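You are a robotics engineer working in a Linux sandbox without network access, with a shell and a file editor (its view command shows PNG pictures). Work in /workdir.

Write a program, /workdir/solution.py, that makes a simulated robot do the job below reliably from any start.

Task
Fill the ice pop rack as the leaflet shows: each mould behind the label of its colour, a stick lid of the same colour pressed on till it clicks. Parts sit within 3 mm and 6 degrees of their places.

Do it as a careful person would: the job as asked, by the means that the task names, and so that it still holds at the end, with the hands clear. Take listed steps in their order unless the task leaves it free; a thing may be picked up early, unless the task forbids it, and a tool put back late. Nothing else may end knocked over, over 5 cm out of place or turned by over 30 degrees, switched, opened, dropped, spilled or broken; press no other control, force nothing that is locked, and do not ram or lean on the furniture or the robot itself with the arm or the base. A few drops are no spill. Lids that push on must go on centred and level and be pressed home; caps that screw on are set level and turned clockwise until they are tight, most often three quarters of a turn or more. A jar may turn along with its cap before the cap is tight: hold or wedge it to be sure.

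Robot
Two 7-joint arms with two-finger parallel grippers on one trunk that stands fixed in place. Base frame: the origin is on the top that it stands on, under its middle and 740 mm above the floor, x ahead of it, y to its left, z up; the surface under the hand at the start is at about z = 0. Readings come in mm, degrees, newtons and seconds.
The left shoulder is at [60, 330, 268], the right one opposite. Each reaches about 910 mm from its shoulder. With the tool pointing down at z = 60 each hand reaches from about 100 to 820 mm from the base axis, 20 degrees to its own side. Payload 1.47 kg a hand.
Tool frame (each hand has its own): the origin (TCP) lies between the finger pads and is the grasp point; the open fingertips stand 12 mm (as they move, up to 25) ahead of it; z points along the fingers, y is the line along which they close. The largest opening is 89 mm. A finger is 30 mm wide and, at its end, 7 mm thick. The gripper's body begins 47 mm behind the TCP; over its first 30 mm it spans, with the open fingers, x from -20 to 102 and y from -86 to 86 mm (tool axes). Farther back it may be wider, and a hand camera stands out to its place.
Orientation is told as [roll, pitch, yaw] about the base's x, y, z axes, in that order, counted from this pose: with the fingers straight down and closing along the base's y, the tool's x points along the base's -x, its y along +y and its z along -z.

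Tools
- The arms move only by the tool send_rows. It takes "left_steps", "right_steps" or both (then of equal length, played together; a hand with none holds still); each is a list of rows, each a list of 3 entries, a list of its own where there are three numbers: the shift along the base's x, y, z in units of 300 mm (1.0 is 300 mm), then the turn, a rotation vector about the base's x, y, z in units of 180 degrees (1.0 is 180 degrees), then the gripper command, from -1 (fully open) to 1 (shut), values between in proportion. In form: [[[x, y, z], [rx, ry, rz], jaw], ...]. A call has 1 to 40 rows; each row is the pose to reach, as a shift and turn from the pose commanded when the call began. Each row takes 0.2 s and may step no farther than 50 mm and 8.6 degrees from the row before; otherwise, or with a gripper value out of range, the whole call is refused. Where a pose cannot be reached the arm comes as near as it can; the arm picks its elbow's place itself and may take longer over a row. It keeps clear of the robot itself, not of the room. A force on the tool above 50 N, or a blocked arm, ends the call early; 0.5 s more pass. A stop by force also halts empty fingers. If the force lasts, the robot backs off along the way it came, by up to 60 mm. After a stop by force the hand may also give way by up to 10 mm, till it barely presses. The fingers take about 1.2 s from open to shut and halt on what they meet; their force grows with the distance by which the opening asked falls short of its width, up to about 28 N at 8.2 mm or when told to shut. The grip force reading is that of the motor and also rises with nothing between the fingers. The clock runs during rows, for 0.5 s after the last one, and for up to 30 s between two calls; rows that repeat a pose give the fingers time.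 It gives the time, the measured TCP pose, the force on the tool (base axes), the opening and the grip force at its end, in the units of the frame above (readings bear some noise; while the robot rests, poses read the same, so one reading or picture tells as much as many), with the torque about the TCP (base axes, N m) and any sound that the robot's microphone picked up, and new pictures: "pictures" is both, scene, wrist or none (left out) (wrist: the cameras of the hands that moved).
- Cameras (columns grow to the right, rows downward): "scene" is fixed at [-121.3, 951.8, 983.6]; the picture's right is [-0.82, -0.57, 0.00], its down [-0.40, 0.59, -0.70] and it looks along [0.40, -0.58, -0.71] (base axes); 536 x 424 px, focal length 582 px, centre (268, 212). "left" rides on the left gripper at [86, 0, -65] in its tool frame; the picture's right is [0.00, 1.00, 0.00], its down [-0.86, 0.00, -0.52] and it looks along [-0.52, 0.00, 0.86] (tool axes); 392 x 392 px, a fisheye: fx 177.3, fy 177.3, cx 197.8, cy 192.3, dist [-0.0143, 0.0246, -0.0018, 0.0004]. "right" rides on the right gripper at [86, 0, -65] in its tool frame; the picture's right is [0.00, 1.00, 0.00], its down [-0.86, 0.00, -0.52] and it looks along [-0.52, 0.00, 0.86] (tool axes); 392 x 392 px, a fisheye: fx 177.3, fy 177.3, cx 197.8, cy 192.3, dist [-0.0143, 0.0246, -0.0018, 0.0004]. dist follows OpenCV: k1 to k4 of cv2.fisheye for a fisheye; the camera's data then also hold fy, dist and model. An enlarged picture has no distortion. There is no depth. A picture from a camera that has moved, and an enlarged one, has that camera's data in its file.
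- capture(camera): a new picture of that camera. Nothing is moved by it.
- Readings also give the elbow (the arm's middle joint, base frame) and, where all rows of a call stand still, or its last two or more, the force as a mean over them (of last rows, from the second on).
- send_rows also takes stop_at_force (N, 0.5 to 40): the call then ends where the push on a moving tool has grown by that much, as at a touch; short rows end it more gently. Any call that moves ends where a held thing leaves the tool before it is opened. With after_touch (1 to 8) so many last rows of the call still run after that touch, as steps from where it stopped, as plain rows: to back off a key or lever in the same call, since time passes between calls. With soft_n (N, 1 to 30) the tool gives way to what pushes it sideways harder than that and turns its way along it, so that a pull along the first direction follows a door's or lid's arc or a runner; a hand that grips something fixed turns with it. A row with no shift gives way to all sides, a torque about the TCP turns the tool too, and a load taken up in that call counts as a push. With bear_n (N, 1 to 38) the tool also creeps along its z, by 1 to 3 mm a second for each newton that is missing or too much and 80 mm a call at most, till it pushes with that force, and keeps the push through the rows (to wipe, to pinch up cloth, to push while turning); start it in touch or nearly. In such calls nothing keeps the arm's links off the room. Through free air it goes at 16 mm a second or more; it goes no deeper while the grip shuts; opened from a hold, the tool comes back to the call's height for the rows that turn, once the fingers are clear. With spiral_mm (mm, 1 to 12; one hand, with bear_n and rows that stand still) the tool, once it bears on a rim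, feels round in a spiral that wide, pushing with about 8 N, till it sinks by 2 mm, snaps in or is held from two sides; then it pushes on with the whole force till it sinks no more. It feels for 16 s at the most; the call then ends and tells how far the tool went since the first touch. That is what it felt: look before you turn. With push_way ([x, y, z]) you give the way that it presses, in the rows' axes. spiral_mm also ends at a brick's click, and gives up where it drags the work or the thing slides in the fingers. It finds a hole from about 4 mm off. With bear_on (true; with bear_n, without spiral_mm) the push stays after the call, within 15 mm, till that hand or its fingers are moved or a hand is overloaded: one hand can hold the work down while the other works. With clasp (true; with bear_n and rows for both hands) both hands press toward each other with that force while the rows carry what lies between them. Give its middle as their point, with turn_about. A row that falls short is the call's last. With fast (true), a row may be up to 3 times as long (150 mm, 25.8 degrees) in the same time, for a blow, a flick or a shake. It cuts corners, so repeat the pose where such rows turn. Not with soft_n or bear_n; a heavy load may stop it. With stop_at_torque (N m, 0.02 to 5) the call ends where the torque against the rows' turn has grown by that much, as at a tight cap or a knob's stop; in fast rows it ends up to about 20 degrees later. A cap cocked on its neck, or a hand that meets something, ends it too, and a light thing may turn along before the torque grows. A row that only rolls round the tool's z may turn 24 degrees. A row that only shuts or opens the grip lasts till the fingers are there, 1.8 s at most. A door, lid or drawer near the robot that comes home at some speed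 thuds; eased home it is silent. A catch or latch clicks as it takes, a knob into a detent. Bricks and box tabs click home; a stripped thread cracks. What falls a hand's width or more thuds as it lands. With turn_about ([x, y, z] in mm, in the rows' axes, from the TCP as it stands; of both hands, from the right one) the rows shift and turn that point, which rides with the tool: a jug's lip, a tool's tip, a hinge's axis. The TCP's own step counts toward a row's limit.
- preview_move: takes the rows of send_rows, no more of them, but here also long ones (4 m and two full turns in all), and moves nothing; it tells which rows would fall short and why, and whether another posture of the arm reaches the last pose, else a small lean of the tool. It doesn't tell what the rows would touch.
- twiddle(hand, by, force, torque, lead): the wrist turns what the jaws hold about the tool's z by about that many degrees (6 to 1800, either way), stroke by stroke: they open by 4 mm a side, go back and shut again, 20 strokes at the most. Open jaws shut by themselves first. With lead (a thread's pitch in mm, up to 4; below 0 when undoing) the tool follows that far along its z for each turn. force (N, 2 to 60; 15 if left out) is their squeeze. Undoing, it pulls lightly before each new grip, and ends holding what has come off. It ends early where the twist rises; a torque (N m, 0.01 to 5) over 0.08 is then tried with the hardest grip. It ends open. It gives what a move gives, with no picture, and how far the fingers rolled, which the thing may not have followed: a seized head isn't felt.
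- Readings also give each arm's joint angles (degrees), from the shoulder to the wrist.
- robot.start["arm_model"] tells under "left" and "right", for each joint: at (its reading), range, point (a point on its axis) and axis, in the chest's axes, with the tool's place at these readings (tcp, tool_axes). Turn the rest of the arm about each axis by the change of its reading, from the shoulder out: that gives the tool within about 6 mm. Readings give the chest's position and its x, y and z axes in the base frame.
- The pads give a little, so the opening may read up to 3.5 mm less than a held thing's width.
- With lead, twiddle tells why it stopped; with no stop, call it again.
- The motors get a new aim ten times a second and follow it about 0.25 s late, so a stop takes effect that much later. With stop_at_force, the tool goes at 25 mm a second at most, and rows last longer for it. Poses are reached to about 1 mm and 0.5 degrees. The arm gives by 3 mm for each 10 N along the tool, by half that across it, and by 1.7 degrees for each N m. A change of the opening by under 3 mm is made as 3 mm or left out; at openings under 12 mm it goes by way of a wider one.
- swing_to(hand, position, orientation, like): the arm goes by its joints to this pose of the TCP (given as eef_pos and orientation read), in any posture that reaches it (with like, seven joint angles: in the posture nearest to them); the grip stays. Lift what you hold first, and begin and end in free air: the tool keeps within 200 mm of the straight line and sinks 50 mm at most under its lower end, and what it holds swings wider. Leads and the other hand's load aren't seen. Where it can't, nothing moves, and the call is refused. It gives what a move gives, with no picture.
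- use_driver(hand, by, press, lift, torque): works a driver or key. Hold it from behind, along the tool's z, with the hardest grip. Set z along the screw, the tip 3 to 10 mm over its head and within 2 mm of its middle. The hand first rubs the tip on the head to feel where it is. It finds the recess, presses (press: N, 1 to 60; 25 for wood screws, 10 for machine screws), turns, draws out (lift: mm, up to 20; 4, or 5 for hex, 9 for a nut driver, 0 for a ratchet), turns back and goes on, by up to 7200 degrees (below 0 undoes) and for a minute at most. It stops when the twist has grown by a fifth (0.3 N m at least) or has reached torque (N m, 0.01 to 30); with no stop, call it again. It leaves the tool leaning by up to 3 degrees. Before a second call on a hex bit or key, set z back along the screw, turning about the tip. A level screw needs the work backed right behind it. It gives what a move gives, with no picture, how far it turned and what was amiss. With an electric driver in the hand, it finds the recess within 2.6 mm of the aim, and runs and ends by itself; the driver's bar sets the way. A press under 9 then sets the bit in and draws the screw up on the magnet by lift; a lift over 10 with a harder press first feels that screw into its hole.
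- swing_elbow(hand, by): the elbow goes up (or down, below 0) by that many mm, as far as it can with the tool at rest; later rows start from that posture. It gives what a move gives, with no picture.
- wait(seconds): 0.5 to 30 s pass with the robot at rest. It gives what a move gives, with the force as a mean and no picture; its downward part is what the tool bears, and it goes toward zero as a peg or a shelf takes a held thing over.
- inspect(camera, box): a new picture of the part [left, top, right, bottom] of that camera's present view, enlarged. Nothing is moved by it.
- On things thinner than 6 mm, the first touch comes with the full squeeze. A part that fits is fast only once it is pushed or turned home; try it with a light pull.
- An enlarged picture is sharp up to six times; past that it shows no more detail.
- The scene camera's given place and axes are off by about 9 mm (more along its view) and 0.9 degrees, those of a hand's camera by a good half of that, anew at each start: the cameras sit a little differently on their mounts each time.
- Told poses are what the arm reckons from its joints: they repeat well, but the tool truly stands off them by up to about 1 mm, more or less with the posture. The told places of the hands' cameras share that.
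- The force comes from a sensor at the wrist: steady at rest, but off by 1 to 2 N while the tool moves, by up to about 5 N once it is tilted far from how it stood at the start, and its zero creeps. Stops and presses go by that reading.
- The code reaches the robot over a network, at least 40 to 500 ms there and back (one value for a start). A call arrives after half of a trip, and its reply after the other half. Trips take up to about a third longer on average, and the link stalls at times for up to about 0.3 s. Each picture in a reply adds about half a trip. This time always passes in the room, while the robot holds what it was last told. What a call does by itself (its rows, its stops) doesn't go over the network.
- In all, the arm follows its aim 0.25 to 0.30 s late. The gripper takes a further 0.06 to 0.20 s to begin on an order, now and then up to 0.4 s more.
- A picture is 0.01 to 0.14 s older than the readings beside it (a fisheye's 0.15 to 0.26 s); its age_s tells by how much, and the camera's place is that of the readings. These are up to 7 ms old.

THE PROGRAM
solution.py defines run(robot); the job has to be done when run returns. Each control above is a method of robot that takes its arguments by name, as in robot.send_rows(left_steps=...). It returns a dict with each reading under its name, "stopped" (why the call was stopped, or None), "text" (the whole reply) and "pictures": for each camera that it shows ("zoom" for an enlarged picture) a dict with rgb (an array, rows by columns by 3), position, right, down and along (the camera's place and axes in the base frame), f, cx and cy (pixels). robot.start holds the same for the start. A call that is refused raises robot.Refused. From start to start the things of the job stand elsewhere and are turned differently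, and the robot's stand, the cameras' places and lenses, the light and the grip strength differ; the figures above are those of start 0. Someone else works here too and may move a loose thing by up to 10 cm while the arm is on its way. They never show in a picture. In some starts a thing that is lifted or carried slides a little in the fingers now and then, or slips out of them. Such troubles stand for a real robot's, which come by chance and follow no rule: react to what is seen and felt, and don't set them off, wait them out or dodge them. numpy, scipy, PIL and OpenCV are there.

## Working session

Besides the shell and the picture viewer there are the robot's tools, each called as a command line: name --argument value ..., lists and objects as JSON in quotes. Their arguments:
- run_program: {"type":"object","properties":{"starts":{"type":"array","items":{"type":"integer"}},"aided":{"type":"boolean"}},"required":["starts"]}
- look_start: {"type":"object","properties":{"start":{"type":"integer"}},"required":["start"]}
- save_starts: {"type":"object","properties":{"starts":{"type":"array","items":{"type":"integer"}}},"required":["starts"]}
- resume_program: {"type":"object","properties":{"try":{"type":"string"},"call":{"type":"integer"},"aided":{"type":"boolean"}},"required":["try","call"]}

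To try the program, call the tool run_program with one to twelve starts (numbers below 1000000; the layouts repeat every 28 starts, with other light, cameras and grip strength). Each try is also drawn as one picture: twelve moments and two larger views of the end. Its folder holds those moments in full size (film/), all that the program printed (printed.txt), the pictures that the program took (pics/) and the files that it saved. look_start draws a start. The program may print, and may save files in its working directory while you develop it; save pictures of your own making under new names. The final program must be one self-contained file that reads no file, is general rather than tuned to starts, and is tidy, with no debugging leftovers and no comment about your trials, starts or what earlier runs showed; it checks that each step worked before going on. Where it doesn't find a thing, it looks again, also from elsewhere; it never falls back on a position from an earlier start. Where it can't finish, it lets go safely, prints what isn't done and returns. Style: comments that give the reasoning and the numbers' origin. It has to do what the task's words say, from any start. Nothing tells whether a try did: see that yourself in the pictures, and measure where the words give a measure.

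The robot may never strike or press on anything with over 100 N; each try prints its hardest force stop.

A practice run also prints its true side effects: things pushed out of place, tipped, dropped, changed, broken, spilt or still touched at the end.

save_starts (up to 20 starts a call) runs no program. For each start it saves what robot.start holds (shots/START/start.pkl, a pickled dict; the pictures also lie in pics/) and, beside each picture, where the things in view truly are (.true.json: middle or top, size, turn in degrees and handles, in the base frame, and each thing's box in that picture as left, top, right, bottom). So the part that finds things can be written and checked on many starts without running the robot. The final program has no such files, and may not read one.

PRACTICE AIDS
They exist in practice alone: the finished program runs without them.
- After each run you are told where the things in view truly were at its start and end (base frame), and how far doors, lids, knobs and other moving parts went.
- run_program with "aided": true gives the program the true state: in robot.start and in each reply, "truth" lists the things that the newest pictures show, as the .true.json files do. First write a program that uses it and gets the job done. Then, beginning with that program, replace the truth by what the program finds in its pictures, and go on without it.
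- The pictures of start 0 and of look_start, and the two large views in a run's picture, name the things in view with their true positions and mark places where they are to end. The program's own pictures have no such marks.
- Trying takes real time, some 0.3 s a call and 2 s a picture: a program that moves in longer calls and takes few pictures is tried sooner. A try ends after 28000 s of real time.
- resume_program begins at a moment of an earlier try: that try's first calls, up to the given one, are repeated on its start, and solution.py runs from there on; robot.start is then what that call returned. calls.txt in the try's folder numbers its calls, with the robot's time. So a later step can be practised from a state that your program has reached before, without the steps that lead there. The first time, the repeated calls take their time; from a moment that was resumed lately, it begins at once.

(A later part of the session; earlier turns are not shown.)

```bash
cd /workdir && cat src/*.py | sed -n 1,520p
```

```text
"""Fills the ice pop rack: six moulds behind the labels of their colours, then six lids clicked on.

Everything is found with the hand cameras, by matching the outlines of the things to the
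edges in the pictures. Each camera is first calibrated on the empty rack. A part is looked
at from near by before it is taken, again in the fingers over its hole, and once more in
its place; the last stretch of each move stops at a light touch. A part that has been
moved or has fallen is searched for, set upright and then placed like the others.

Lengths are in mm and angles in degrees, in the base frame unless said otherwise.
"""
import itertools

import cv2
import numpy as np
from scipy.optimize import least_squares
from scipy.spatial.transform import Rotation

# Sizes of the parts (mm), measured on them with the hand cameras.
RACK_HALF, RACK_TOP = (80.0, 122.0), 49.0
HOLE_RADIUS, PITCH = 20.6, 78.0
# Holes in the rack's axes: back row, then front row, each from left to right.
HOLES = [(x * PITCH / 2, y * PITCH) for x in (1, -1) for y in (1, 0, -1)]

COLOURS = ("white", "purple", "orange")
# The round bodies, as top radius, bottom radius and length. Of a seated mould
# only what stands above the plate shows; a lid's body is its disc.
BODY = {"mould": (22.0, 17.0, 67.0), "seated": (22.0, 20.2, 27.0), "lid": (23.0, 23.0, 4.3)}
MOUTH = 19.5                            # a mould's inner radius at its rim
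HANDLE = [(6.0, 1.0), (9.2, 29.0), (4.6, 35.0)]     # half its width, at heights over the disc
HANDLE_THICK = 6.6
PLUG = (18.0, 10.0)                     # its radius, and its end's depth under the top of the disc
STICK, STICK_HALF = 51.0, 5.5           # from the top of the disc to its end; half its width
# Height of a mould's rim and of a disc's top: at the start, and at home in the rack.
STANDING = {"mould": 67.0, "lid": 58.0}
HOME = {"mould": 76.0, "lid": 81.0}


# ---------------------------------------------------------------- the hands

DOWN = np.diag([-1.0, 1.0, -1.0])       # tool axes at orientation [0, 0, 0]
UP = np.array([0.0, 0.0, 1.0])
OPEN = 89.0                             # largest opening
SHOULDER_HEIGHT = 268.0


def turn(yaw, pitch=0.0):
    """Rotation by pitch about y, then by yaw about z (degrees)."""
    return Rotation.from_euler("yz", [pitch, yaw], degrees=True).as_matrix()


def pose(point, yaw, lean=0.0):
    """A hand pose: x, y, z, yaw, lean. The fingers always close along a level
    line; lean tips the tool about that line, and above 0 it lifts the camera."""
    return np.array([*point, yaw, lean], float)


def axes_of(p):
    return turn(p[3], p[4]) @ DOWN


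def shifted(p, by):
    return pose(p[:3] + by, p[3], p[4])


def raised(p, z):
    return pose([p[0], p[1], z], p[3], p[4])


def wrap(angle, period=360.0):
    return (angle + period / 2) % period - period / 2


def fingertip(gap):
    """How far the fingertips stand ahead of the TCP. The fingers swing on
    55 mm links, which gives the stated 12 mm when open and 25 mm at most."""
    return np.sqrt(55.0 ** 2 - (gap / 2 - 9.0) ** 2) - 30.0


class Hand:
    """One arm with its gripper and camera."""

    def __init__(self, robot, name):
        self.robot, self.name = robot, name
        self.side = 1 if name == "left" else -1
        self.shoulder = np.array(robot.start["arm_model"][name]["point"][0][:2])
        self.mount = np.zeros(6)        # correction to the camera's stated mount
        self.white = np.zeros(3)        # logarithm of the colour that its camera gives to grey
        self.asked_gap = OPEN
        self.heard = ""
        self.aim = np.zeros(5)
        self.read(robot.start)
        # The yaw is counted on through full turns so that the wrist is never
        # sent across its stop: the last joint is at 0 with the camera pointing
        # away from the shoulder, and turns with the yaw (mirrored on the right).
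        self.aim[3] = self.easy_yaw(self.tcp) + self.side * robot.start[name + "_joint angles"][6]
        self.aim = self.measured()
        shot = robot.start["pictures"][name]
        self.camera_at = (np.array(shot["position"]) - self.tcp) @ self.axes
        stated = self.axes.T @ np.array([shot["right"], shot["down"], shot["along"]]).T
        self.camera_axes = Rotation.from_matrix(stated).as_matrix()

    def read(self, reply):
        self.tcp = np.array(reply[self.name + "_eef_pos"], float)
        self.angles = reply[self.name + "_orientation"]
        self.axes = Rotation.from_euler("xyz", self.angles, degrees=True).as_matrix() @ DOWN
        self.force = np.array(reply.get(self.name + "_mean force") or reply[self.name + "_wrist_force"], float)
        self.gap = reply[self.name + "_finger_gap"]
        self.elbow = np.array(reply[self.name + "_elbow"], float)
        self.heard += reply.get("heard") or ""

    def measured(self):
        return pose(self.tcp, self.aim[3] + wrap(self.angles[2] - self.aim[3]), self.angles[1])

    def easy_yaw(self, point):
        """The yaw at which the wrist is in the middle of its range at this point."""
        dx, dy = point[:2] - self.shoulder
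        return np.degrees(np.arctan2(dy, dx)) + 180.0 * self.side

    def cramped(self, p, spare=10.0):
        """By how much the wrist would be too near the shoulder for the arm's usual
        posture. It lies 247 mm behind the TCP and 76 mm off the tool's axis, and
        the folded elbow keeps it 140 mm away (from the arm's model)."""
        along = axes_of(p)[:, 2]
        gap = np.r_[self.shoulder, SHOULDER_HEIGHT] - (p[:3] - 247.0 * along)
        ahead = gap @ along
        return max(0.0, 140.0 + spare - np.hypot(ahead, max(np.linalg.norm(gap - ahead * along) - 76.0, 0.0)))

    def route(self, goal, height):
        """Up to height, across and down to goal, keeping the hand 190 mm (its own
        width and the column's) from the axis of its shoulder on the way across."""
        start, end = raised(self.aim, max(self.aim[2], height)), raised(goal, max(goal[2], height))
        across = np.linspace(start, end, 5)
        out = across[:, :2] - self.shoulder
        radius = np.linalg.norm(out, axis=1, keepdims=True)
        if radius.min() > 190.0 or np.linalg.norm((end - start) / [30, 30, 300, 30, 30]) < 1.0:
            return [start, end, goal]
        across[:, :2] = self.shoulder + out * np.maximum(1.0, 190.0 / radius)
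        return [start, *across, end, goal]

    def _row(self, p):
        spin = Rotation.from_matrix(axes_of(p) @ axes_of(self.aim).T).as_rotvec()
        if abs(p[3] - self.aim[3]) > 90 and spin[2] * (p[3] - self.aim[3]) < 0:
            spin *= 1 - 2 * np.pi / np.linalg.norm(spin)        # the long way round
        jaw = 1.0 - 2.0 * min(self.asked_gap, OPEN) / OPEN
        return [((p[:3] - self.aim[:3]) / 300.0).tolist(), (spin / np.pi).tolist(), jaw]

    def reaches(self, path):
        """Whether the arm could follow this path from where it stands."""
        rows, last = [], self.aim
        for p in path:
            parts = int(abs(p[3] - last[3]) // 80) + 1      # keeps the sense of a long turn
            rows += [self._row(last + (p - last) * (i + 1) / parts) for i in range(parts)]
            last = p
        try:
            return "fall short" not in self.robot.preview_move(**{self.name + "_steps": rows})["text"]
        except self.robot.Refused:
            return False

    def move(self, path, gap=None, step=36.0, guard=None, rest=0, look=False, pressing=False):
        """Goes through the poses of path at up to step mm a row. Returns why it
        was stopped, or None. With look, self.view is a picture from the end pose."""
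        if gap is not None:
            self.asked_gap = gap
        points, last = [], self.aim
        for p in path:
            length = max(np.linalg.norm(p[:3] - last[:3]) / step, np.linalg.norm(p[3:] - last[3:]) / 8.0)
            if length < 1e-3 and len(path) > 1:
                continue
            ease = 0.0 if guard or pressing else 0.5        # gentle starts and stops for what is held
            t = np.linspace(0.0, 1.0, max(1, int(np.ceil(length * (1 + ease)))) + 1)[1:]
            points += [last + (p - last) * s for s in t - ease * np.sin(2 * np.pi * t) / (2 * np.pi)]
            last = p
        # A picture is up to 0.26 s old and the arm 0.3 s late: stand still for it.
        points += [last] * max(rest, 1 if look or not points else 0)
        while points:
            # A call takes 40 rows, and a rotation vector less than half a turn.
            count = next((i for i, p in enumerate(points[:40]) if abs(p[3] - self.aim[3]) > 160), 40)
            now, points = points[:count], points[count:]
            options = {self.name + "_steps": [self._row(p) for p in now]}
            if guard:
                options["stop_at_force"] = guard
            if look and not points:
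                options["pictures"] = "wrist"
            reply = self.robot.send_rows(**options)
            self.aim = now[-1]
            self.read(reply)
            if reply["stopped"]:
                self.aim = self.measured()
                return reply["stopped"]
        if not pressing:
            # Rows count from the commanded pose; taking over the measured one in
            # free air keeps small errors from adding up.
            missed = np.linalg.norm(self.tcp - self.aim[:3])
            self.aim = self.measured()
            if missed > 8.0:
                return "fell short"
        if look:
            self.view = self.picture(reply["pictures"].get(self.name))
        return None

    def grip(self, gap, pressing=False):
        return self.move([self.aim], gap=gap, pressing=pressing)

    def lift_elbow(self):
        """Work far across leaves the elbow swung aside; near the shoulder it has to be up."""
        try:
            self.read(self.robot.swing_elbow(hand=self.name, by=200))
            self.aim = self.measured()
        except self.robot.Refused:
            pass                        # it is up already

    def picture(self, shot=None):
        shot = shot or self.robot.capture(camera=self.name)["pictures"][self.name]
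        return View(shot, self)

# ---------------------------------------------------------------- pictures

def ring(radius, z=0.0, count=36):
    """Points of a level circle and the direction of the circle at each."""
    a = np.linspace(0, 2 * np.pi, count, endpoint=False)
    return (np.c_[radius * np.cos(a), radius * np.sin(a), np.full(count, z)],
            np.c_[-np.sin(a), np.cos(a), np.zeros(count)])


def line(a, b, count):
    """Points between a and b, and the line's direction at each."""
    a, b = np.array(a, float), np.array(b, float)
    t = (np.arange(count)[:, None] + 0.5) / count
    return a + t * (b - a), np.tile((b - a) / np.linalg.norm(b - a), (count, 1))


def join(pieces):
    return np.concatenate([p for p, _ in pieces], -2), np.concatenate([t for _, t in pieces], -2)


def box(x, y, z):
    """The eight corners of a box, from its three ranges."""
    return np.array([[a, b, c] for a in x for b in y for c in z], float)


def gripper_blocks(gap):
    """Convex pieces of the gripper in tool axes: per finger its pad and its
    knuckle, then the body. Sizes are from the robot's description and pictures."""
    tip, half, blocks = fingertip(gap), gap / 2, []
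    for s in (-1, 1):
        def level(back, thick, wide=15.0, inner=0.0):
            return box([-wide, wide], [s * (half + inner), s * (half + thick)], [tip - back])
        blocks.append(np.vstack([level(0, 7), level(36, 15)]))
        blocks.append(np.vstack([level(36, 15), level(48, 27), level(62, 42), level(72, 42)]))
    blocks.append(box([-24, 28], [-66, 66], [-54, -110]))
    return blocks


def pick_up(image, uv):
    """Values of an image between its pixels; NaN outside."""
    flat = np.nan_to_num(uv.reshape(-1, 2), nan=-9.0).astype(np.float32)
    count = len(flat)
    flat = np.resize(flat, (-(-count // 1024), 1024, 2))        # remap wants sides under 32768
    out = cv2.remap(image, flat, None, cv2.INTER_LINEAR,
                    borderMode=cv2.BORDER_CONSTANT, borderValue=(np.nan,) * 4)
    return out.reshape(-1, *image.shape[2:])[:count].reshape(*uv.shape[:-1], *image.shape[2:])


def smoothed(log_rgb):
    return cv2.GaussianBlur(log_rgb, (3, 3), 0.7)


def colour_maps(log_rgb):
    """One map per entry of COLOURS. Red and blue are taken relative to green and to
    the rack's bare metal; the limits lie midway between the parts' colours and the top's."""
    r, g, b = cv2.split(smoothed(log_rgb))
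    red, blue = r - g, b - g
    return np.dstack([(abs(red) < 0.11) & (abs(blue) < 0.15), (red > 0.1) & (blue > 0.17), (red > 0.25) & (blue < -0.3)])


def edge_field(log_rgb, blur=1.0):
    """Per pixel the direction of the edge as a doubled angle (so that its sign
    doesn't count), with a length that levels off at 1 for any clear edge."""
    smooth = cv2.GaussianBlur(log_rgb, (0, 0), blur)
    gx, gy = (cv2.Sobel(smooth, cv2.CV_32F, *d, scale=blur / 8) for d in ((1, 0), (0, 1)))
    xx, yy, xy = (gx * gx).sum(2), (gy * gy).sum(2), (gx * gy).sum(2)
    return np.nan_to_num(np.dstack([xx - yy, 2 * xy]) / (xx + yy + 0.04 ** 2)[..., None])


class View:
    """A picture from a hand's camera with the pose that the hand had."""

    def __init__(self, shot, hand):
        self.hand, self.tcp, self.axes = hand, hand.tcp, hand.axes
        self.focal = np.array([shot["f"], shot.get("fy", shot["f"])])
        self.centre = np.array([shot["cx"], shot["cy"]])
        self.dist = shot["dist"] if shot.get("model") == "fisheye" else None
        # Logarithms make edges and colours independent of how bright the light is;
        # the added 8 keeps the grain of dark pixels from counting as either.
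        self.log = np.log(shot["rgb"].astype(np.float32) + 8.0)
        self.gap = hand.gap
        self.cache = {}

    def camera(self, mount=None):
        """Place and axes of the camera; mount is a shift (mm) and turn (degrees) of it."""
        mount = self.hand.mount if mount is None else mount
        axes = self.axes @ self.hand.camera_axes
        place = self.tcp + self.axes @ self.hand.camera_at + axes @ mount[:3]
        return place, axes @ Rotation.from_rotvec(mount[3:], degrees=True).as_matrix()

    def project(self, points, mount=None):
        place, axes = self.camera(mount)
        q = (points - place) @ axes
        off = np.hypot(q[..., 0], q[..., 1]) + 1e-9
        angle = np.arctan2(off, q[..., 2])
        if self.dist is None:
            radius = np.tan(np.minimum(angle, 1.5))
        else:
            radius = angle * np.polyval([*self.dist[::-1], 1.0], angle ** 2)
        return self.centre + self.focal * q[..., :2] * (radius / off)[..., None]

    def normals(self, points, directions, mount=None):
        """Where outline points lie in the picture, and the outline's normal there."""
        uv = self.project(points, mount)
        along = self.project(points + 0.5 * directions, mount) - uv
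        along /= np.linalg.norm(along, axis=-1, keepdims=True) + 1e-9
        return uv, along[..., ::-1] * [1, -1]

    def paint(self, blocks):
        """A mask of the pixels that these convex pieces cover."""
        mask = np.zeros(self.log.shape[:2], np.uint8)
        for corners in blocks:
            # Straight edges bend in a fisheye, so points between the corners are added.
            between = (corners[:, None] + corners[None]).reshape(-1, 3) / 2 if len(corners) <= 16 else corners
            hull = cv2.convexHull(np.round(self.project(between) * 8).astype(np.int32))
            cv2.fillConvexPoly(mask, hull, 1, shift=3)
        return mask

    def layer(self, make):
        """make(logarithmic picture), with NaN on the gripper and outside the lens's circle."""
        key = (make, *self.hand.mount, *self.hand.white)
        if key not in self.cache:
            hidden = self.paint([self.tcp + b @ self.axes.T for b in gripper_blocks(self.gap)])
            if self.dist is not None:
                rows, columns = np.indices(hidden.shape)
                middle = np.array(hidden.shape) / 2
                hidden[np.hypot(rows - middle[0], columns - middle[1]) > 0.97 * middle[0]] = 1
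            image = make(self.log - self.hand.white.astype(np.float32))
            self.cache[key] = np.where(hidden[..., None] > 0, np.nan, image).astype(np.float32)
        return self.cache[key]

    def sample(self, make, points):
        return pick_up(self.layer(make), self.project(points))

    def top_view(self, make, middle, half, z, pixel):
        """A layer as it lies on the level plane at z: rows along x, columns along y."""
        xs, ys = (m + np.arange(-h, h + 1e-6, pixel) for m, h in zip(middle, half))
        return self.sample(make, np.stack(np.broadcast_arrays(xs[:, None], ys[None], z), -1)), xs, ys

    def edges_near(self, uv, normal, reach):
        """The clearest edge within reach pixels of each point, along its normal.
        Returns the edges' places, whether one was found, and whether the point is in view."""
        steps = np.arange(-reach - 0.5, reach + 0.51, 0.25)
        profile = pick_up(self.layer(smoothed), uv[:, None] + steps[None, :, None] * normal[:, None])
        # In square roots of the brightness an edge's steepest point is about its true place.
        profile = np.exp(profile / 2)
        profile /= profile.mean((1, 2), keepdims=True)
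        slope = 2 * np.linalg.norm(profile[:, 4:] - profile[:, :-4], axis=2)
        seen = np.isfinite(slope).all(1)
        slope, steps = np.nan_to_num(slope), steps[2:-2]
        peak = np.zeros_like(slope)
        peak[:, 1:-1] = slope[:, 1:-1] * ((slope[:, 1:-1] >= slope[:, 2:]) & (slope[:, 1:-1] >= slope[:, :-2]))
        best = (peak * np.exp(-0.5 * (steps / reach) ** 2)).argmax(1)
        found = seen & (peak[np.arange(len(uv)), best] > 0.05)      # 5 % a pixel is above the grain
        return uv + steps[best, None] * normal, found, seen


def fit_outline(views, outline, guess, spread, reaches, mount_of=lambda x: None):
    """Moves the numbers in guess, each known to about spread, till outline(x, view)
    lies on the pictures' edges. Returns them and, per view, the share of the
    outline in view that lies within a pixel of an edge."""
    x = guess = np.array(guess, float)
    for reach in reaches:
        targets = []
        for view in views:
            uv, normal = view.normals(*outline(x, view), mount_of(x))
            targets.append((view, normal, *view.edges_near(uv, normal, reach)))

        def misses(y):
            return [((view.project(outline(y, view)[0], mount_of(y)) - edge) * normal).sum(1)[found]
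                    for view, normal, edge, found, _ in targets]

        def costs(y):
            # Far misses are other things' edges and count for little; what was known before counts in full.
            scale, miss = max(0.5, reach / 4), np.concatenate(misses(y))
            return np.r_[np.sign(miss) * scale * np.sqrt(np.log1p((miss / scale) ** 2)), 0.5 * (y - guess) / spread]

        x = least_squares(costs, x, x_scale=spread, max_nfev=12).x
    return x, [(np.abs(m) < 1.0).sum() / max(t[4].sum(), 12) for m, t in zip(misses(x), targets)]

# ---------------------------------------------------------------- the rack

def rack_point(rack, local):
    """Base coordinates of points given in the rack's axes (x to its back, y to its left)."""
    return np.asarray(local, float) @ turn(rack[2]).T + [rack[0], rack[1], 0.0]


def rack_edges(holes=HOLES):
    """The top plate's rim and the given holes, in the rack's axes."""
    x, y = RACK_HALF
    corners = [(x, y, RACK_TOP), (-x, y, RACK_TOP), (-x, -y, RACK_TOP), (x, -y, RACK_TOP)]
    points, directions = ring(HOLE_RADIUS, RACK_TOP, 30)
    return join([line(corners[i - 1], corners[i], 24) for i in range(4)]
                + [(points + [*hole, 0.0], directions) for hole in holes])


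def search_rack(view, middle, half, yaws, holes=HOLES, pixel=3.0):
    """The best match of the rack's edges in a top view: (score, x, y, yaw, z).
    Planes above and below the plate allow for a camera that isn't calibrated yet."""
    best = (0.0, *middle, 0.0, RACK_TOP)
    points, directions = rack_edges(holes)
    size = int(np.hypot(*RACK_HALF) / pixel) + 2
    for z in RACK_TOP + np.array([-14.0, -7.0, 0.0, 7.0, 14.0]):
        top, xs, ys = view.top_view(smoothed, middle, np.add(half, size * pixel), z, pixel)
        field = cv2.GaussianBlur(edge_field(top, 0.8), (0, 0), 0.7)
        for yaw in yaws:
            cells = np.round(points @ turn(yaw).T / pixel).astype(int)[:, :2] + size
            angle = 2 * np.arctan2(*(directions @ turn(yaw).T)[:, 1::-1].T)
            kernel = np.zeros((2 * size + 1, 2 * size + 1, 2), np.float32)
            np.add.at(kernel, tuple(cells.T), np.c_[np.cos(angle), -np.sin(angle)] / len(points))
            score = cv2.matchTemplate(field, kernel, cv2.TM_CCORR)
            i, j = np.unravel_index(score.argmax(), score.shape)
            best = max(best, (float(score[i, j]), xs[i + size], ys[j + size], yaw, z))
    return best


def calibrate(hand, views, rack):
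    """Finds the rack's place and the camera's true mount together: only the true
    mount puts the rack at one place in pictures from several sides and heights.
    Returns the rack's (x, y, yaw), or None if the pictures don't agree."""
    points, directions = rack_edges()
    holes = np.c_[HOLES, np.full(len(HOLES), RACK_TOP)]
    seen = []
    for view in views:
        score, x, y, yaw, z = search_rack(view, rack[:2], (30, 30), rack[2] + np.arange(-4, 4.1, 1))
        if score > 0.15:
            seen.append((view, view.project(rack_point((x, y, yaw), holes + [0, 0, z - RACK_TOP]))))
    if len(seen) < 3:
        return None
    spread = np.array([30, 30, 10, 6, 6, 8, 0.6, 0.6, 0.6])     # the mount's stated uncertainty
    guess = np.r_[rack, hand.mount]
    guess = least_squares(
        lambda x: np.concatenate([(v.project(rack_point(x, holes), x[3:]) - uv).ravel() for v, uv in seen]
                                 + [2 * (x - guess) / spread]), guess, loss="cauchy", f_scale=2.0).x
    hand.mount = guess[3:]
    x, shares = fit_outline([v for v, _ in seen],
                            lambda x, view: (rack_point(x, points), directions @ turn(x[2]).T),
                            guess, spread, (4, 3, 2, 2), lambda x: x[3:])
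    hand.mount = x[3:]
    if sorted(shares)[-3] < 0.6:
        return None
    # The bare plate is the camera's white.
    bare = rack_point(x, [(a, b, RACK_TOP) for a in (-70, 0, 70) for b in range(-110, 111, 10)])
    hand.white = hand.white + np.nanmedian([view.sample(smoothed, bare) for view in views], (0, 1))
    return x[:3]


def read_labels(views, rack):
    """The colours of the labels on the rack's front, from left to right, or None."""
    shares = []
    for _, y in HOLES[:3]:
        face = rack_point(rack, [(-RACK_HALF[0], y + dy, z) for dy in range(-26, 27, 2) for z in range(26, 44, 2)])
        seen = np.vstack([view.sample(colour_maps, face) for view in views])
        shares.append(np.nansum(seen, 0) / max(np.isfinite(seen[:, 0]).sum(), 1))
    order = max(itertools.permutations(range(3)), key=lambda o: sum(s[c] for s, c in zip(shares, o)))
    # Lettering takes up to half of a label.
    return [COLOURS[c] for c in order] if all(s[c] > 0.25 for s, c in zip(shares, order)) else None

# ---------------------------------------------------------------- moulds and lids

class Part:
    """A mould or a lid. at is the middle of its rim or of its disc's top, axis
    points to its upper side, and yaw is the way that a lid's handle is wide.
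    A stray part isn't known to stand on the top or in the drainer."""

    def __init__(self, kind, colour, at, axis=UP, stray=False):
        self.kind, self.colour, self.stray = kind, colour, stray
        self.at, self.axis = np.array(at, float), np.array(axis, float)
        self.yaw, self.mishaps = 0.0, 0

    def __str__(self):
        return f"the {self.colour} {self.kind}"

    def middle(self):
        return self.at - self.axis * BODY[self.kind][2] / 2

    def overlaps(self, other):
        return np.linalg.norm(self.at - other.at) < 30

    def among(self, seen):
        """This part as it was newly seen, or None."""
        return next((p for p in seen if (p.kind, p.colour) == (self.kind, self.colour) and p.overlaps(self)), None)

    def tilt(self):
        return np.degrees(np.arccos(np.clip(self.axis[2], -1.0, 1.0)))

    def hull(self):
        """Points round the two ends of its body."""
        top, bottom, length = BODY[self.kind]
        across = np.linalg.svd(self.axis[None])[2][1:]
        circle = ring(1.0, count=18)[0][:, :2] @ across
        return self.at + np.vstack([(top + 2) * circle, (bottom + 2) * circle - length * self.axis])

    def columns(self):
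        """Upright cylinders that cover the part, as (x, y, radius, top)."""
        level = np.hypot(*self.axis[:2])
        pieces = ([(0, 23.5), (15, 10), (30, 10), (-20, 5), (-45, 5)] if self.kind == "lid" else
                  [(0, 22), (-22, 21), (-44, 19), (-62, 18)])
        return [(*(self.at + h * self.axis)[:2], r, self.at[2] + h * self.axis[2] + r * level + (5 if h > 0 else 1))
                for h, r in pieces]


def unit(v):
    return v / (np.linalg.norm(v, axis=-1, keepdims=True) + 1e-9)
```

```bash
cd /workdir && cat src/*.py | sed -n 520,992p
```

```text
def depth_below(kind, axis):
    """How far a part with this axis reaches below its point at."""
    ends = ((0, 22), (-67, 17)) if kind == "mould" else ((-2, 23.5), (35, 0), (-STICK, 0))
    return np.max([r * np.hypot(axis[..., 0], axis[..., 1]) - h * axis[..., 2] for h, r in ends], 0)


def bearings(at, axis, eye):
    """The eye's height along the axis and distance from it, and two directions
    across the axis: toward the eye, and to the side."""
    height = ((eye - at) * axis).sum(-1, keepdims=True)
    across = eye - at - height * axis
    return height, np.linalg.norm(across, axis=-1, keepdims=True) + 1e-6, unit(across), np.cross(axis, unit(across))


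def outline_of(kind, at, axis, eye, count, swell=(0.0, 0.0)):
    """Points and directions of the edges of bodies, as seen from eye; the direction
    is NaN where the body hides the point. swell widens the outside and the mouth."""
    top, bottom, length = np.add(BODY[kind], [swell[0], swell[0], 0.0])
    at, axis = at[..., None, :], axis[..., None, :]
    height, away, near, side = bearings(at, axis, eye)
    # The wall turns out of sight at the angle whose cosine this is.
    limit = np.clip((top + (top - bottom) * height / length) / away, -1.0, 1.0)
    a = np.linspace(0, 2 * np.pi, count, endpoint=False)[:, None]
    out, along = np.cos(a) * near + np.sin(a) * side, np.cos(a) * side - np.sin(a) * near
    facing = np.cos(a) > limit
    pieces = [(at + bottom * out - length * axis, along, facing ^ (height < -length))]
    if kind == "lid":
        pieces.append((at + top * out, along, facing ^ (height > 0)))
    else:
        # On the near side of a mould's thin rim, the edge that shows is that of its dark mouth.
        pieces.append((at + np.where((height > 0) & facing, MOUTH + swell[1], top) * out, along, facing | (height > 0)))
        t = np.linspace(0.1, 0.9, int(count * length / 250))[:, None]
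        for s in (-1, 1):
            edge = limit * near + s * np.sqrt(1 - limit ** 2) * side
            slope = (bottom - top) * edge - length * axis
            pieces.append((at + top * edge + t * slope, unit(slope) + 0 * t, limit < 0.9))
    return (np.concatenate([p for p, _, _ in pieces], -2),
            np.concatenate([np.where(shown, d, np.nan) for _, d, shown in pieces], -2))


def colour_shares(views, kind, at, axis):
    """For each body, how much of it the pictures show in each of the COLOURS."""
    at, axis = at[..., None, :], axis[..., None, :]
    a = np.linspace(0, 2 * np.pi, 8, endpoint=False)[:, None]
    total, count = 0.0, 0
    for view in views:
        _, _, near, side = bearings(at, axis, view.camera()[0])
        # A ring just inside the top edge covers the body from whatever side it is seen.
        depth = 0.0 if kind == "lid" else 7.0
        seen = view.sample(colour_maps, at + 17.0 * (np.cos(a) * near + np.sin(a) * side) - depth * axis)
        total, count = total + np.nansum(seen, -2), count + np.isfinite(seen).sum(-2)
    return total / np.maximum(count, 3)


def likeness(views, outline, fewest, edges=edge_field):
    """How well the pictures' edges run along each of the outlines that outline(eye)
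    gives, from -1 to 1. With under fewest points a view in sight (or twice that in
    several views), an outline counts for less."""
    total, count = 0.0, 0
    for view in views:
        uv, normal = view.normals(*outline(view.camera()[0]))
        field = pick_up(view.layer(edges), uv)
        nx, ny = normal[..., 0], normal[..., 1]
        agree = field[..., 0] * (nx * nx - ny * ny) + field[..., 1] * 2 * nx * ny
        total, count = total + np.nansum(agree, -1), count + np.isfinite(agree).sum(-1)
    return total / np.maximum(count, fewest * min(len(views), 2))


def handle_outline(at, frames, eye, spacing=4.0):
    """Edges of the handles of lids whose axes (wide, thick, up) are the rows of frames."""
    eye = (frames @ (eye - at)[..., None])[..., 0]
    corners = [(w, 0.0, h) for w, h in HANDLE] + [(-w, 0.0, h) for w, h in HANDLE[::-1]]
    points, directions = join([line(a, b, int(np.linalg.norm(np.subtract(a, b)) / spacing) + 1)
                               for a, b in zip(corners, corners[1:] + corners[:1])])
    # The near face shows all round; the far one only where the narrow side faces the eye.
    outward = directions[:, ::-1] * [1, 0, -1]
    facing = ((eye[..., None, :] - points) * outward).sum(-1, keepdims=True) > 0
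    near = np.sign(eye[..., None, 1:2]) * [0.0, HANDLE_THICK / 2, 0.0]
    directions = directions @ frames
    return (at[..., None, :] + np.concatenate([points + near, points - near], -2) @ frames,
            np.concatenate([directions, np.where(facing, directions, np.nan)], -2))


def find_handle(views, lid):
    """Sets the way that the handle of a fairly upright lid is wide, and returns how clearly it shows."""
    yaws = np.arange(0.0, 180.0, 3.0)
    tip = Rotation.from_rotvec(np.cross(UP, lid.axis)).as_matrix()
    frames = np.array([(tip @ turn(yaw)).T for yaw in yaws])
    scores = likeness(views, lambda eye: handle_outline(lid.at, frames, eye), 15)
    lid.yaw = yaws[sum(np.roll(scores, k) * (4 - abs(k)) for k in range(-3, 4)).argmax()]
    return scores.max()


def search_parts(views, kind, at, axis, least=0.4):
    """The parts that the pictures show among these tried poses: (score, part), best first."""
    at, axis = (v.reshape(-1, 3) for v in np.broadcast_arrays(at, axis))
    shares = colour_shares(views, kind, at, axis)
    coloured = shares.max(1) > 0.6
    at, axis, shares = at[coloured], axis[coloured], shares[coloured]
    scores = np.zeros(len(at))
    for i in range(0, len(at), 4000):
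        some = slice(i, i + 4000)
        scores[some] = likeness(views, lambda eye: outline_of(kind, at[some], axis[some], eye, 20), 14)
    middles, found = at - axis * BODY[kind][2] / 2, []
    while len(scores) and scores.max() > least:
        i = scores.argmax()
        found.append((scores[i], Part(kind, COLOURS[shares[i].argmax()], at[i], axis[i])))
        scores[np.linalg.norm(middles - middles[i], axis=1) < 34] = 0.0     # no room for a second one
    return found


def fit_part(views, part, shift, tilt, axes=np.eye(3)):
    """Refines a part's pose, which is known to shift (mm) and tilt (degrees) along
    and about these axes. Returns the share of its outline that lies on edges."""
    def posed(x):
        return part.at + axes @ x[:3], Rotation.from_rotvec(axes @ x[3:6], degrees=True).apply(part.axis)

    # Blur makes bright things look wider and dark ones narrower, by about a
    # pixel. So the size is left free, and doesn't pass for distance.
    x, shares = fit_outline(views, lambda x, view: outline_of(part.kind, *posed(x), view.camera()[0], 48, x[6:]),
                            np.zeros(8), np.r_[shift, tilt, 0.5, 0.5], (3, 2, 2))
    part.at, part.axis = posed(x)
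    return max(shares)


def level_grid(middle, half, z, pitch=3.0):
    xs, ys = (m + np.arange(-h, h + 1e-6, pitch) for m, h in zip(middle, half))
    return np.stack(np.broadcast_arrays(xs[:, None], ys[None], z), -1).reshape(-1, 3)

# ---------------------------------------------------------------- parts in any pose

def coarse_edges(log_rgb):
    return edge_field(log_rgb, 2.2)


def past_disc(at, frames, eye, points, directions):
    """These edges of lids, as far as they show."""
    # The disc hides a point if the ray to it crosses the disc's plane within the rim.
    axis, out = frames[:, None, 2], points - at[:, None]
    height = (out * axis).sum(-1, keepdims=True)
    share = height / (height - ((eye - at)[:, None] * axis).sum(-1, keepdims=True))
    hidden = (abs(share - 0.5) < 0.5) & (np.linalg.norm(out + share * (eye - points), axis=-1, keepdims=True) < 25)
    # An end that points steeply down is in a hole.
    return points, np.where(hidden | (np.sign(height) * axis[..., 2:] < -0.85), np.nan, directions)


def lid_rounds(at, frames, eye):
    """The edges of the discs and plugs of lids."""
    points, directions = ring(PLUG[0], -PLUG[1], 10)
    return join([outline_of("lid", at, frames[:, 2], eye, 16),
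                 past_disc(at, frames, eye, at[:, None] + points @ frames, directions @ frames)])


def lid_ends(at, frames, eye):
    """The edges of their handles and sticks."""
    stick = [(w * STICK_HALF, 0.0, -h) for w, h in ((1, PLUG[1]), (1, STICK), (-1, STICK), (-1, PLUG[1]))]
    points, directions = join([line(a, b, count) for a, b, count in zip(stick, stick[1:], (6, 2, 6))])
    return past_disc(at, frames, eye, *join([handle_outline(at, frames, eye, 9.0),
                                             (at[:, None] + points @ frames, directions @ frames)]))


def coloured(views, colour, points):
    """For each point, the share of the pictures that show this colour there."""
    seen = np.array([view.sample(colour_maps, points)[..., COLOURS.index(colour)] for view in views])
    return np.nansum(seen, 0) / np.maximum(np.isfinite(seen).sum(0), 2)


def pose_scores(views, kind, colour, at, frames, edges):
    """How well the pictures show a part at each of these poses, from 0 to 1. The rows
    of a frame are the ways that a handle is wide and thick, and the part's axis."""
    axis = frames[:, 2]
    if kind == "lid":
        # Holes and mouths are round too, so the ends have to show as well.
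        rounds, ends = (likeness(views, lambda eye: piece(at, frames, eye), 14, edges) for piece in (lid_rounds, lid_ends))
        score = np.sqrt(np.maximum(rounds, 0) * np.maximum(ends, 0))
    else:
        # A mould's plainer outline scores a fifth higher, rightly or by chance.
        score = 0.82 * np.maximum(likeness(views, lambda eye: outline_of(kind, at, axis, eye, 16), 20, edges), 0)
    heights = np.array((30, 18, -3) if kind == "lid" else (-6, -16, -26, -50))
    return score * np.minimum(1.0, coloured(views, colour, at[:, None] + heights[:, None] * axis[:, None]).mean(1) + 0.15)


def best_spread(middles, frames, scores, count):
    """Indices of count good scores that are spread out: a third of them at most
    lie in any one 40 mm cell, and a fifteenth also have much the same axis."""
    order = np.argsort(-scores)[:60 * count]
    order = order[scores[order] > 0]
    for way, most in ((1.5, count / 15), (0.0, count / 3)):
        cells = np.c_[middles[order] // 40, np.round(way * frames[order, 2])] @ 30.0 ** np.arange(6)
        rank = np.zeros(len(order))
        for cell in set(cells):
            rank[cells == cell] = np.arange((cells == cell).sum())
        order = order[rank < most]
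    return order[:count]


def search_any_pose(views, kind, colour, spots, room):
    """Finds parts that lie anyhow with their middles near spots: (score, part), best
    first. All axes are tried on blurred edges, and the best poses are then refined
    by small random changes. room(points) is their distance from other things."""
    to_top = BODY[kind][2] / 2

    def rate(middles, frames, edges):
        at, scores = middles + to_top * frames[:, 2], np.zeros(len(middles))
        some = np.flatnonzero(at[:, 2] - depth_below(kind, frames[:, 2]) > -5)
        for i in range(0, len(some), 4000):
            few = some[i:i + 4000]
            scores[few] = pose_scores(views, kind, colour, at[few], frames[few], edges)
        return scores

    spots = spots[coloured(views, colour, spots) > 0.6]
    # Axes about 23 degrees apart, and a lid with its flat side level or upright.
    frames = np.array([(turn(yaw, tilt) @ turn(roll)).T for roll in ((0, 90) if kind == "lid" else (0,))
                       for tilt in np.arange(0, 181, 22.5)
                       for yaw in np.linspace(0, 360, max(4, int(15 * np.sin(np.radians(tilt)))), endpoint=False)])
    scores = np.concatenate([rate(spots, np.tile(frame, (len(spots), 1, 1)), coarse_edges) for frame in frames])
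    middles, frames = np.tile(spots, (len(frames), 1)), np.repeat(frames, len(spots), 0)
    best = best_spread(middles, frames, scores, 600)
    middles, frames = middles[best], frames[best]
    random = np.random.default_rng(0)
    for step, keep in ((3, 400), (2.5, 300), (2, 200), (1.5, 150), (1.5, 90), (1, 60), (1, 45), (0.6, 45), (0.4, 45)):
        if not len(middles):
            return []
        # Each pose is tried against 19 near ones; a turn of 3 degrees moves a rim by about 1 mm.
        change = random.normal(0.0, step, (len(middles), 20, 6)) * (np.arange(20) > 0)[:, None]
        middles = (middles[:, None] + change[..., :3]).reshape(-1, 3)
        spin = Rotation.from_rotvec(change[..., 3:].reshape(-1, 3) * [3, 3, 8], degrees=True).as_matrix()
        frames = spin @ np.repeat(frames, 20, 0)
        probes = middles[:, None] + np.vstack([np.zeros(3), ring(BODY[kind][0], to_top, 8)[0]]) @ frames
        scores = rate(middles, frames, coarse_edges if step > 2 else edge_field)
        # 5 mm allow for the errors of the fit, and one point of a rim may dip into a mould's mouth.
        free = room(probes.reshape(-1, 3)).reshape(len(middles), -1)
        scores *= (free[:, 0] > -1) & ((free < -5).sum(1) <= 1)
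        best = scores.reshape(-1, 20).argmax(1) + np.arange(0, len(scores), 20)
        best = best[best_spread(middles[best], frames[best], scores[best], keep)]
        middles, frames, scores = middles[best], frames[best], scores[best]
    return [(scores[i], Part(kind, colour, middles[i] + to_top * frames[i, 2], frames[i, 2], stray=True))
            for i in range(len(middles)) if (np.linalg.norm(middles[:i] - middles[i], axis=1) > 25).all()]

# ---------------------------------------------------------------- what stands where

class Scene:
    """What is known of the things on the top."""

    def __init__(self, hands):
        self.rack = self.labels = None
        self.drainer, self.drainer_holes = [], np.zeros((0, 2))     # its box and holes, once they are known
        self.loose = []                                 # parts that are still to be placed
        self.placed = {"mould": set(), "lid": set()}    # numbers of the holes
        self.phantoms = []                              # likenesses of parts, where the fingers found nothing
        # The robot's trunk and the columns of its arms, as (x, y, radius, top).
        self.robot = [(0.0, 0.0, 60.0, 1000.0)] + [(*hand.shoulder, 60.0, 150.0) for hand in hands]

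    def home(self, kind, number):
        return rack_point(self.rack, [*HOLES[number], HOME[kind]])

    def parts(self):
        return self.loose + [Part(kind, self.labels[n % 3], self.home(kind, n))
                             for kind, numbers in self.placed.items() for n in numbers]

    def free_holes(self):
        return [hole for n, hole in enumerate(HOLES) if n not in self.placed["mould"]]

    def columns(self, without=None):
        return np.array(self.robot + [c for part in self.parts() if part is not without for c in part.columns()])

    def note_drainer(self):
        """The drainer reaches 36 mm beyond the lids that stand in it."""
        lids = np.array([part.at[:2] for part in self.loose if part.kind == "lid"], np.float32)
        if len(lids) >= max(3, len(self.drainer_holes)):
            self.drainer_holes = lids[np.linalg.norm(lids - np.median(lids, 0), axis=1) < 150]
            middle, size, yaw = cv2.minAreaRect(self.drainer_holes)
            self.drainer = [((*middle, yaw), np.array(size) / 2 + 36.0, STANDING["lid"] - BODY["lid"][2])]

    def box_distances(self, points):
        """For the rack and the drainer, how far each point is beside it and above it."""
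        for place, half, top in [(self.rack, RACK_HALF, RACK_TOP), *self.drainer]:
            beside = abs((points[..., :2] - place[:2]) @ turn(place[2])[:2, :2]) - half
            yield np.maximum(beside[..., 0], beside[..., 1]), points[..., 2] - top

    def room(self, points, columns, steep=1.0):
        """How far each point is from the top and from the things on it, which count
        as solid down to it. Distances upward are multiplied by steep."""
        beside = np.linalg.norm(points[:, None, :2] - columns[:, :2], axis=2) - columns[:, 2]
        return np.min([steep * points[:, 2], np.maximum(beside, steep * (points[:, 2:] - columns[:, 3])).min(1),
                       *(np.maximum(beside, steep * above) for beside, above in self.box_distances(points))], 0)

    def clearance(self, p, points, columns):
        """How far these points of the tool stay from everything, with the hand at p."""
        at = p[:3] + points @ axes_of(p).T
        # The leaflet stands somewhere behind the rack and the part, and leans
        # back at 54 degrees; it is taken to be as near as it could be.
        foot = max(self.rack[0] + RACK_HALF[0] + 15, p[0] + 30)
        leaflet = (foot - at[:, 0]) * np.sin(np.radians(54)) + at[:, 2] * np.cos(np.radians(54))
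        # Heights are known better than places, so 6 mm above a thing do as well as 12 beside it.
        return min(self.room(at - 2 * UP, columns, 3.0).min(), leaflet.min())

    def track_rack(self, views, held=None):
        """Keeps the rack's place up to date; pictures from near by also take out
        the arm's own error at that spot. Returns whether the rack is there."""
        pieces = [rack_edges(self.free_holes())]
        for n in self.placed["mould"]:
            points, directions = (ring(BODY["lid"][0], HOME["lid"] - 2) if n in self.placed["lid"]
                                  else ring(MOUTH, HOME["mould"]))
            pieces.append((points + [*HOLES[n], 0.0], directions))
        points, directions = join(pieces)
        if held:
            view = views[0]
            cover = view.paint([view.tcp + held.hull() @ view.axes.T]).astype(np.float32)
            shown = pick_up(cover, view.project(rack_point(self.rack, points))) == 0
            points, directions = points[shown], directions[shown]
        rack, shares = fit_outline(views, lambda x, view: (rack_point(x, points), directions @ turn(x[2]).T),
                                   self.rack, np.array([3.0, 3.0, 1.0]), (4, 2, 2))
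        NOTE("rack", np.round(rack, 1).tolist(), np.round(shares, 2))
        if max(shares) > 0.4:
            self.rack = rack
        return max(shares) > 0.4

    def in_place(self, views, kind, number):
        """Whether the pictures show a part of the label's colour within 3 mm of its place in this
        hole. Its height, which the touch has told already, shows only half as well from above."""
        home, body = self.home(kind, number), "seated" if kind == "mould" else kind
        for _, part in search_parts(views, body, level_grid(home[:2], (4, 4), home[2], 2.0), UP, 0.3)[:1]:
            share = fit_part(views, part, (2, 2, 2 if len(views) > 1 else 0.01), (0.01,) * 3)
            NOTE("in place", kind, number, len(views), part.colour, round(_, 2), round(share, 2), np.round(part.at - home, 1))
            return part.colour == self.labels[number % 3] and share > 0.6 and (abs(part.at - home) < (3, 3, 6)).all()
        NOTE("in place", kind, number, len(views), "nothing")
        return False

    def standing(self, views, middle, half):
        """The parts that the pictures show standing on the top or in the drainer."""
        rated = []
        for kind, height in STANDING.items():
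            grid = level_grid(middle, half, height)
            grid = grid[next(self.box_distances(grid))[0] > 12]
            for x, y, radius, _ in self.robot:
                grid = grid[np.linalg.norm(grid[:, :2] - [x, y], axis=1) > radius + 30]
            for score, part in search_parts(views, kind, grid, UP, 0.45):
                share = fit_part(views, part, (3, 3, 0.01), (0.01,) * 3)
                # A mouth and a disc are circles of much the same size; the handle tells them apart.
                handle = find_handle(views, part) if kind == "lid" else 0.25
                # The leaflet's pictures of parts fit worse: there the two add up to 1.2 at most.
                if share > 0.7 and score + share > 1.3 and handle > 0.12:
                    rated.append((score + handle, part))
                    NOTE("  seen", kind, part.colour, np.round(part.at, 1), round(score, 2), round(share, 2), round(handle, 2))
        return [part for score, part in rated if all(score >= other or not part.overlaps(rival) for other, rival in rated)]

    def note(self, parts):
        """Adds those of these parts that are new, and returns them."""
        new = [part for part in parts if not any(part.overlaps(known) for known in self.loose)]
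        self.loose += new
        return new

    def strays(self, views, kind, colour, middle, half, without=None):
        """Parts in any pose, other than the known ones, that the pictures show: (score, part), best first."""
        columns = self.columns(without)
        holes = np.vstack([rack_point(self.rack, np.c_[HOLES, np.zeros(6)])[:, :2], self.drainer_holes])
        holes = holes[np.linalg.norm(holes[:, None] - columns[:, :2], axis=2).min(1) > 5]

        def room(points):
            in_hole = (np.linalg.norm(points[:, None, :2] - holes, axis=2) < HOLE_RADIUS).any(1)
            return np.maximum(self.room(points, columns), np.where(in_hole, 0.0, -np.inf))

        # A part at rest has its middle within 40 mm of what bears it; the grid may miss it by 5.
        spots = np.vstack([level_grid(middle, (half, half), z, 7.0) for z in np.arange(19.0, 125.0, 7.0)])
        found = search_any_pose(views, kind, colour, spots[abs(room(spots) - 17.5) < 22.5], room)
        if kind == "mould":
            # One that has dropped into a hole shows only its upper end.
            rims = rack_point(self.rack, np.c_[self.free_holes(), np.full(len(self.free_holes()), HOME[kind])])
            found = [(score, Part(kind, colour, part.at, stray=True)) for score, part in search_parts(views, "seated", rims, UP, 0.6)
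                     if part.colour == colour and (abs(part.at[:2] - middle) < half).all()] + found
        others = [other for other in self.parts() + self.phantoms if other.kind == kind and other is not without]
        found = [(score, part) for score, part in found
                 if all(np.linalg.norm(part.middle() - other.middle()) > 22 for other in others)]
        NOTE("strays", kind, colour, np.round(middle), [(round(s, 2), np.round(p.at).tolist(), round(p.tilt())) for s, p in found[:3]])
        return found


# ---------------------------------------------------------------- ways to hold a part

OPENING = {"mould": 60.0, "lid": 32.0}          # about 8 and 12 mm to spare on each side
# What the opening reads on a mould's body, and on anything from a lid's stick to its handle's width.
HOLDING = {"mould": (33.0, 46.0), "lid": (0.8, 20.0)}
# The tilts at which a part rests on the top: a mould standing or lying, and a lid
# on its rim and either the stick's or the handle's end.
RESTING = {"mould": (0.0, 86.0), "lid": (66.0, 117.0)}


def gripper_points(kind):
    """Points all over the open and the closed gripper in tool axes: the fingers, the body's
    two halves, the wrist, the camera, and the box on the side opposite the camera."""
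    blocks = gripper_blocks(OPENING[kind])[:-1] + gripper_blocks(np.mean(HOLDING[kind]))[:-1] + [
        box([-22, 22], [-50, 50], [-50, -80]), box([-42, 42], [-55, 55], [-110, -170]),
        box([-55, 55], [-55, 55], [-200, -300]), box([70, 104], [-16, 16], [-58, -92]),
        box([-58, -30], [-18, 18], [-79, -119])]
    return np.unique(np.vstack([(b[:, None] + b[None]).reshape(-1, 3) / 2 for b in blocks]), axis=0)


def grasp_yaws(hand, part):
    """The yaws at which the fingers can close on a part, as (cost, yaw)."""
    if part.kind == "lid" and part.tilt() < 30:
        # The pads take the handle's faces. They turn a lid that is up to 20 degrees off.
        yaw = 90 * hand.side + wrap(part.yaw - 90, 180)
        return [(2 * abs(off) + abs(half) / 2, yaw + half + off) for half in (-180, 0, 180) for off in (-12, 0, 12)]
    # Otherwise they close across the axis, give or take 15 degrees. For an
    # upright mould that is any yaw, and the one for the rack is handiest.
    yaws = np.degrees(np.arctan2(part.axis[1], part.axis[0])) + np.arange(-540, 541, 15)
    skews = [(abs(part.axis @ turn(yaw)[:, 1]), yaw) for yaw in yaws if abs(yaw - hand.easy_yaw(part.at)) < 140]
    return [(100 * skew + abs(yaw - 90 * hand.side) / 10, yaw) for skew, yaw in skews if skew < 0.27]


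def grasps(hand, part):
    """Ways to take a part, as (cost, pose). The best have the fingers along its axis,
    since it can then be put upright without a lean."""
    options, disc = [], part.hull()
    for (cost, yaw), lean in itertools.product(grasp_yaws(hand, part), range(-40, 56, 5)):
        axes = axes_of(pose(part.at, yaw, lean))
        askew = np.arccos(np.clip(-part.axis @ axes[:, 2], -1.0, 1.0))
        # A hold is the height on the axis that comes between the pads, and how far the fingertips reach past it.
        if part.kind == "mould":
            # At its rim, or the more it lies across the fingers, the nearer its middle.
            holds = [(-22 * (1 - np.cos(askew)), reach) for reach in (17.8, 12.0, 7.0)]
        else:
            # By the handle or the stick, with the 30 mm wide fingers 3 mm clear of the disc.
            holds = []
            for height in (20.0, 27.0, -34.0, -42.0):
                x, _, z = ((disc - part.at - height * part.axis) @ axes).T
                deepest = min([20.0, *z[abs(x) < 18]]) - 3
                holds += [(height, reach) for reach in {deepest, min(deepest, 7.0)} if reach >= 5]
        for height, reach in holds:
            at = part.at + height * part.axis - (fingertip(np.mean(HOLDING[part.kind])) - reach) * axes[:, 2]
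            if askew < 0.75 or part.tilt() > 30:
                options.append((cost + abs(lean) + 2 * np.degrees(askew) + 2 * (18 - reach) + abs(height) / 2, pose(at, yaw, lean)))
    return options


def lean_for(held):
    """The hand's lean that puts a held part upright."""
    return np.degrees(np.arctan2(held.axis[0], -held.axis[2]))


def pose_for(held, at, yaw, lean=None):
    """The hand's pose that holds a part at this point; upright, unless a lean is given."""
    p = pose(at, yaw, lean_for(held) if lean is None else lean)
    return shifted(p, -axes_of(p) @ held.at)


def track_held(hand, held, sideways):
    """Measures how a held part has slid down or swung between the pads, and with
    sideways also how it has shifted along their width, which is nearly the line of sight."""
    view, level, swings = hand.view, turn(hand.aim[3]), held.kind == "mould"
    tried = np.array(list(itertools.product(np.arange(-10.0, 11.0, 2.0) if sideways else [0.0], np.arange(-6.0, 25.0, 1.5),
                                            np.arange(-24.0, 25.0, 3.0) if swings else [0.0])))
    frames = view.axes @ Rotation.from_euler("y", tried[:, 2:], degrees=True).as_matrix()
    at = view.tcp + frames @ held.at + tried[:, :1] * level[:, 0] - tried[:, 1:2] * UP
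    axis = frames @ held.axis
    scores = likeness([view], lambda eye: outline_of(held.kind, at, axis, eye, 28), 8)
    scores *= colour_shares([view], held.kind, at, axis)[:, COLOURS.index(held.colour)] > 0.5
    best = (scores - 0.005 * np.linalg.norm(tried, axis=1)).argmax()    # of equals, the smallest change
    part = Part(held.kind, held.colour, at[best], axis[best])
    share = fit_part([view], part, (1.5 if sideways else 0.3, 0.3, 4), (0.01, 3 if swings else 0.01, 0.01), level)
    NOTE("held", np.array(tried[best]), round(scores[best], 2), round(share, 2), np.round((part.at - view.tcp) @ view.axes, 1), np.round(part.axis @ view.axes, 2))
    if scores[best] > 0.35 and share > 0.55:
        in_hand = as_held(view, part)
        held.at, held.axis = in_hand.at, in_hand.axis


def as_held(tool, part):
    """The part in the tool's axes; the fingers centre it between them."""
    return Part(part.kind, part.colour, (part.at - tool.tcp) @ tool.axes * [1, 0, 1], unit(part.axis @ tool.axes * [1, 0, 1]))
```

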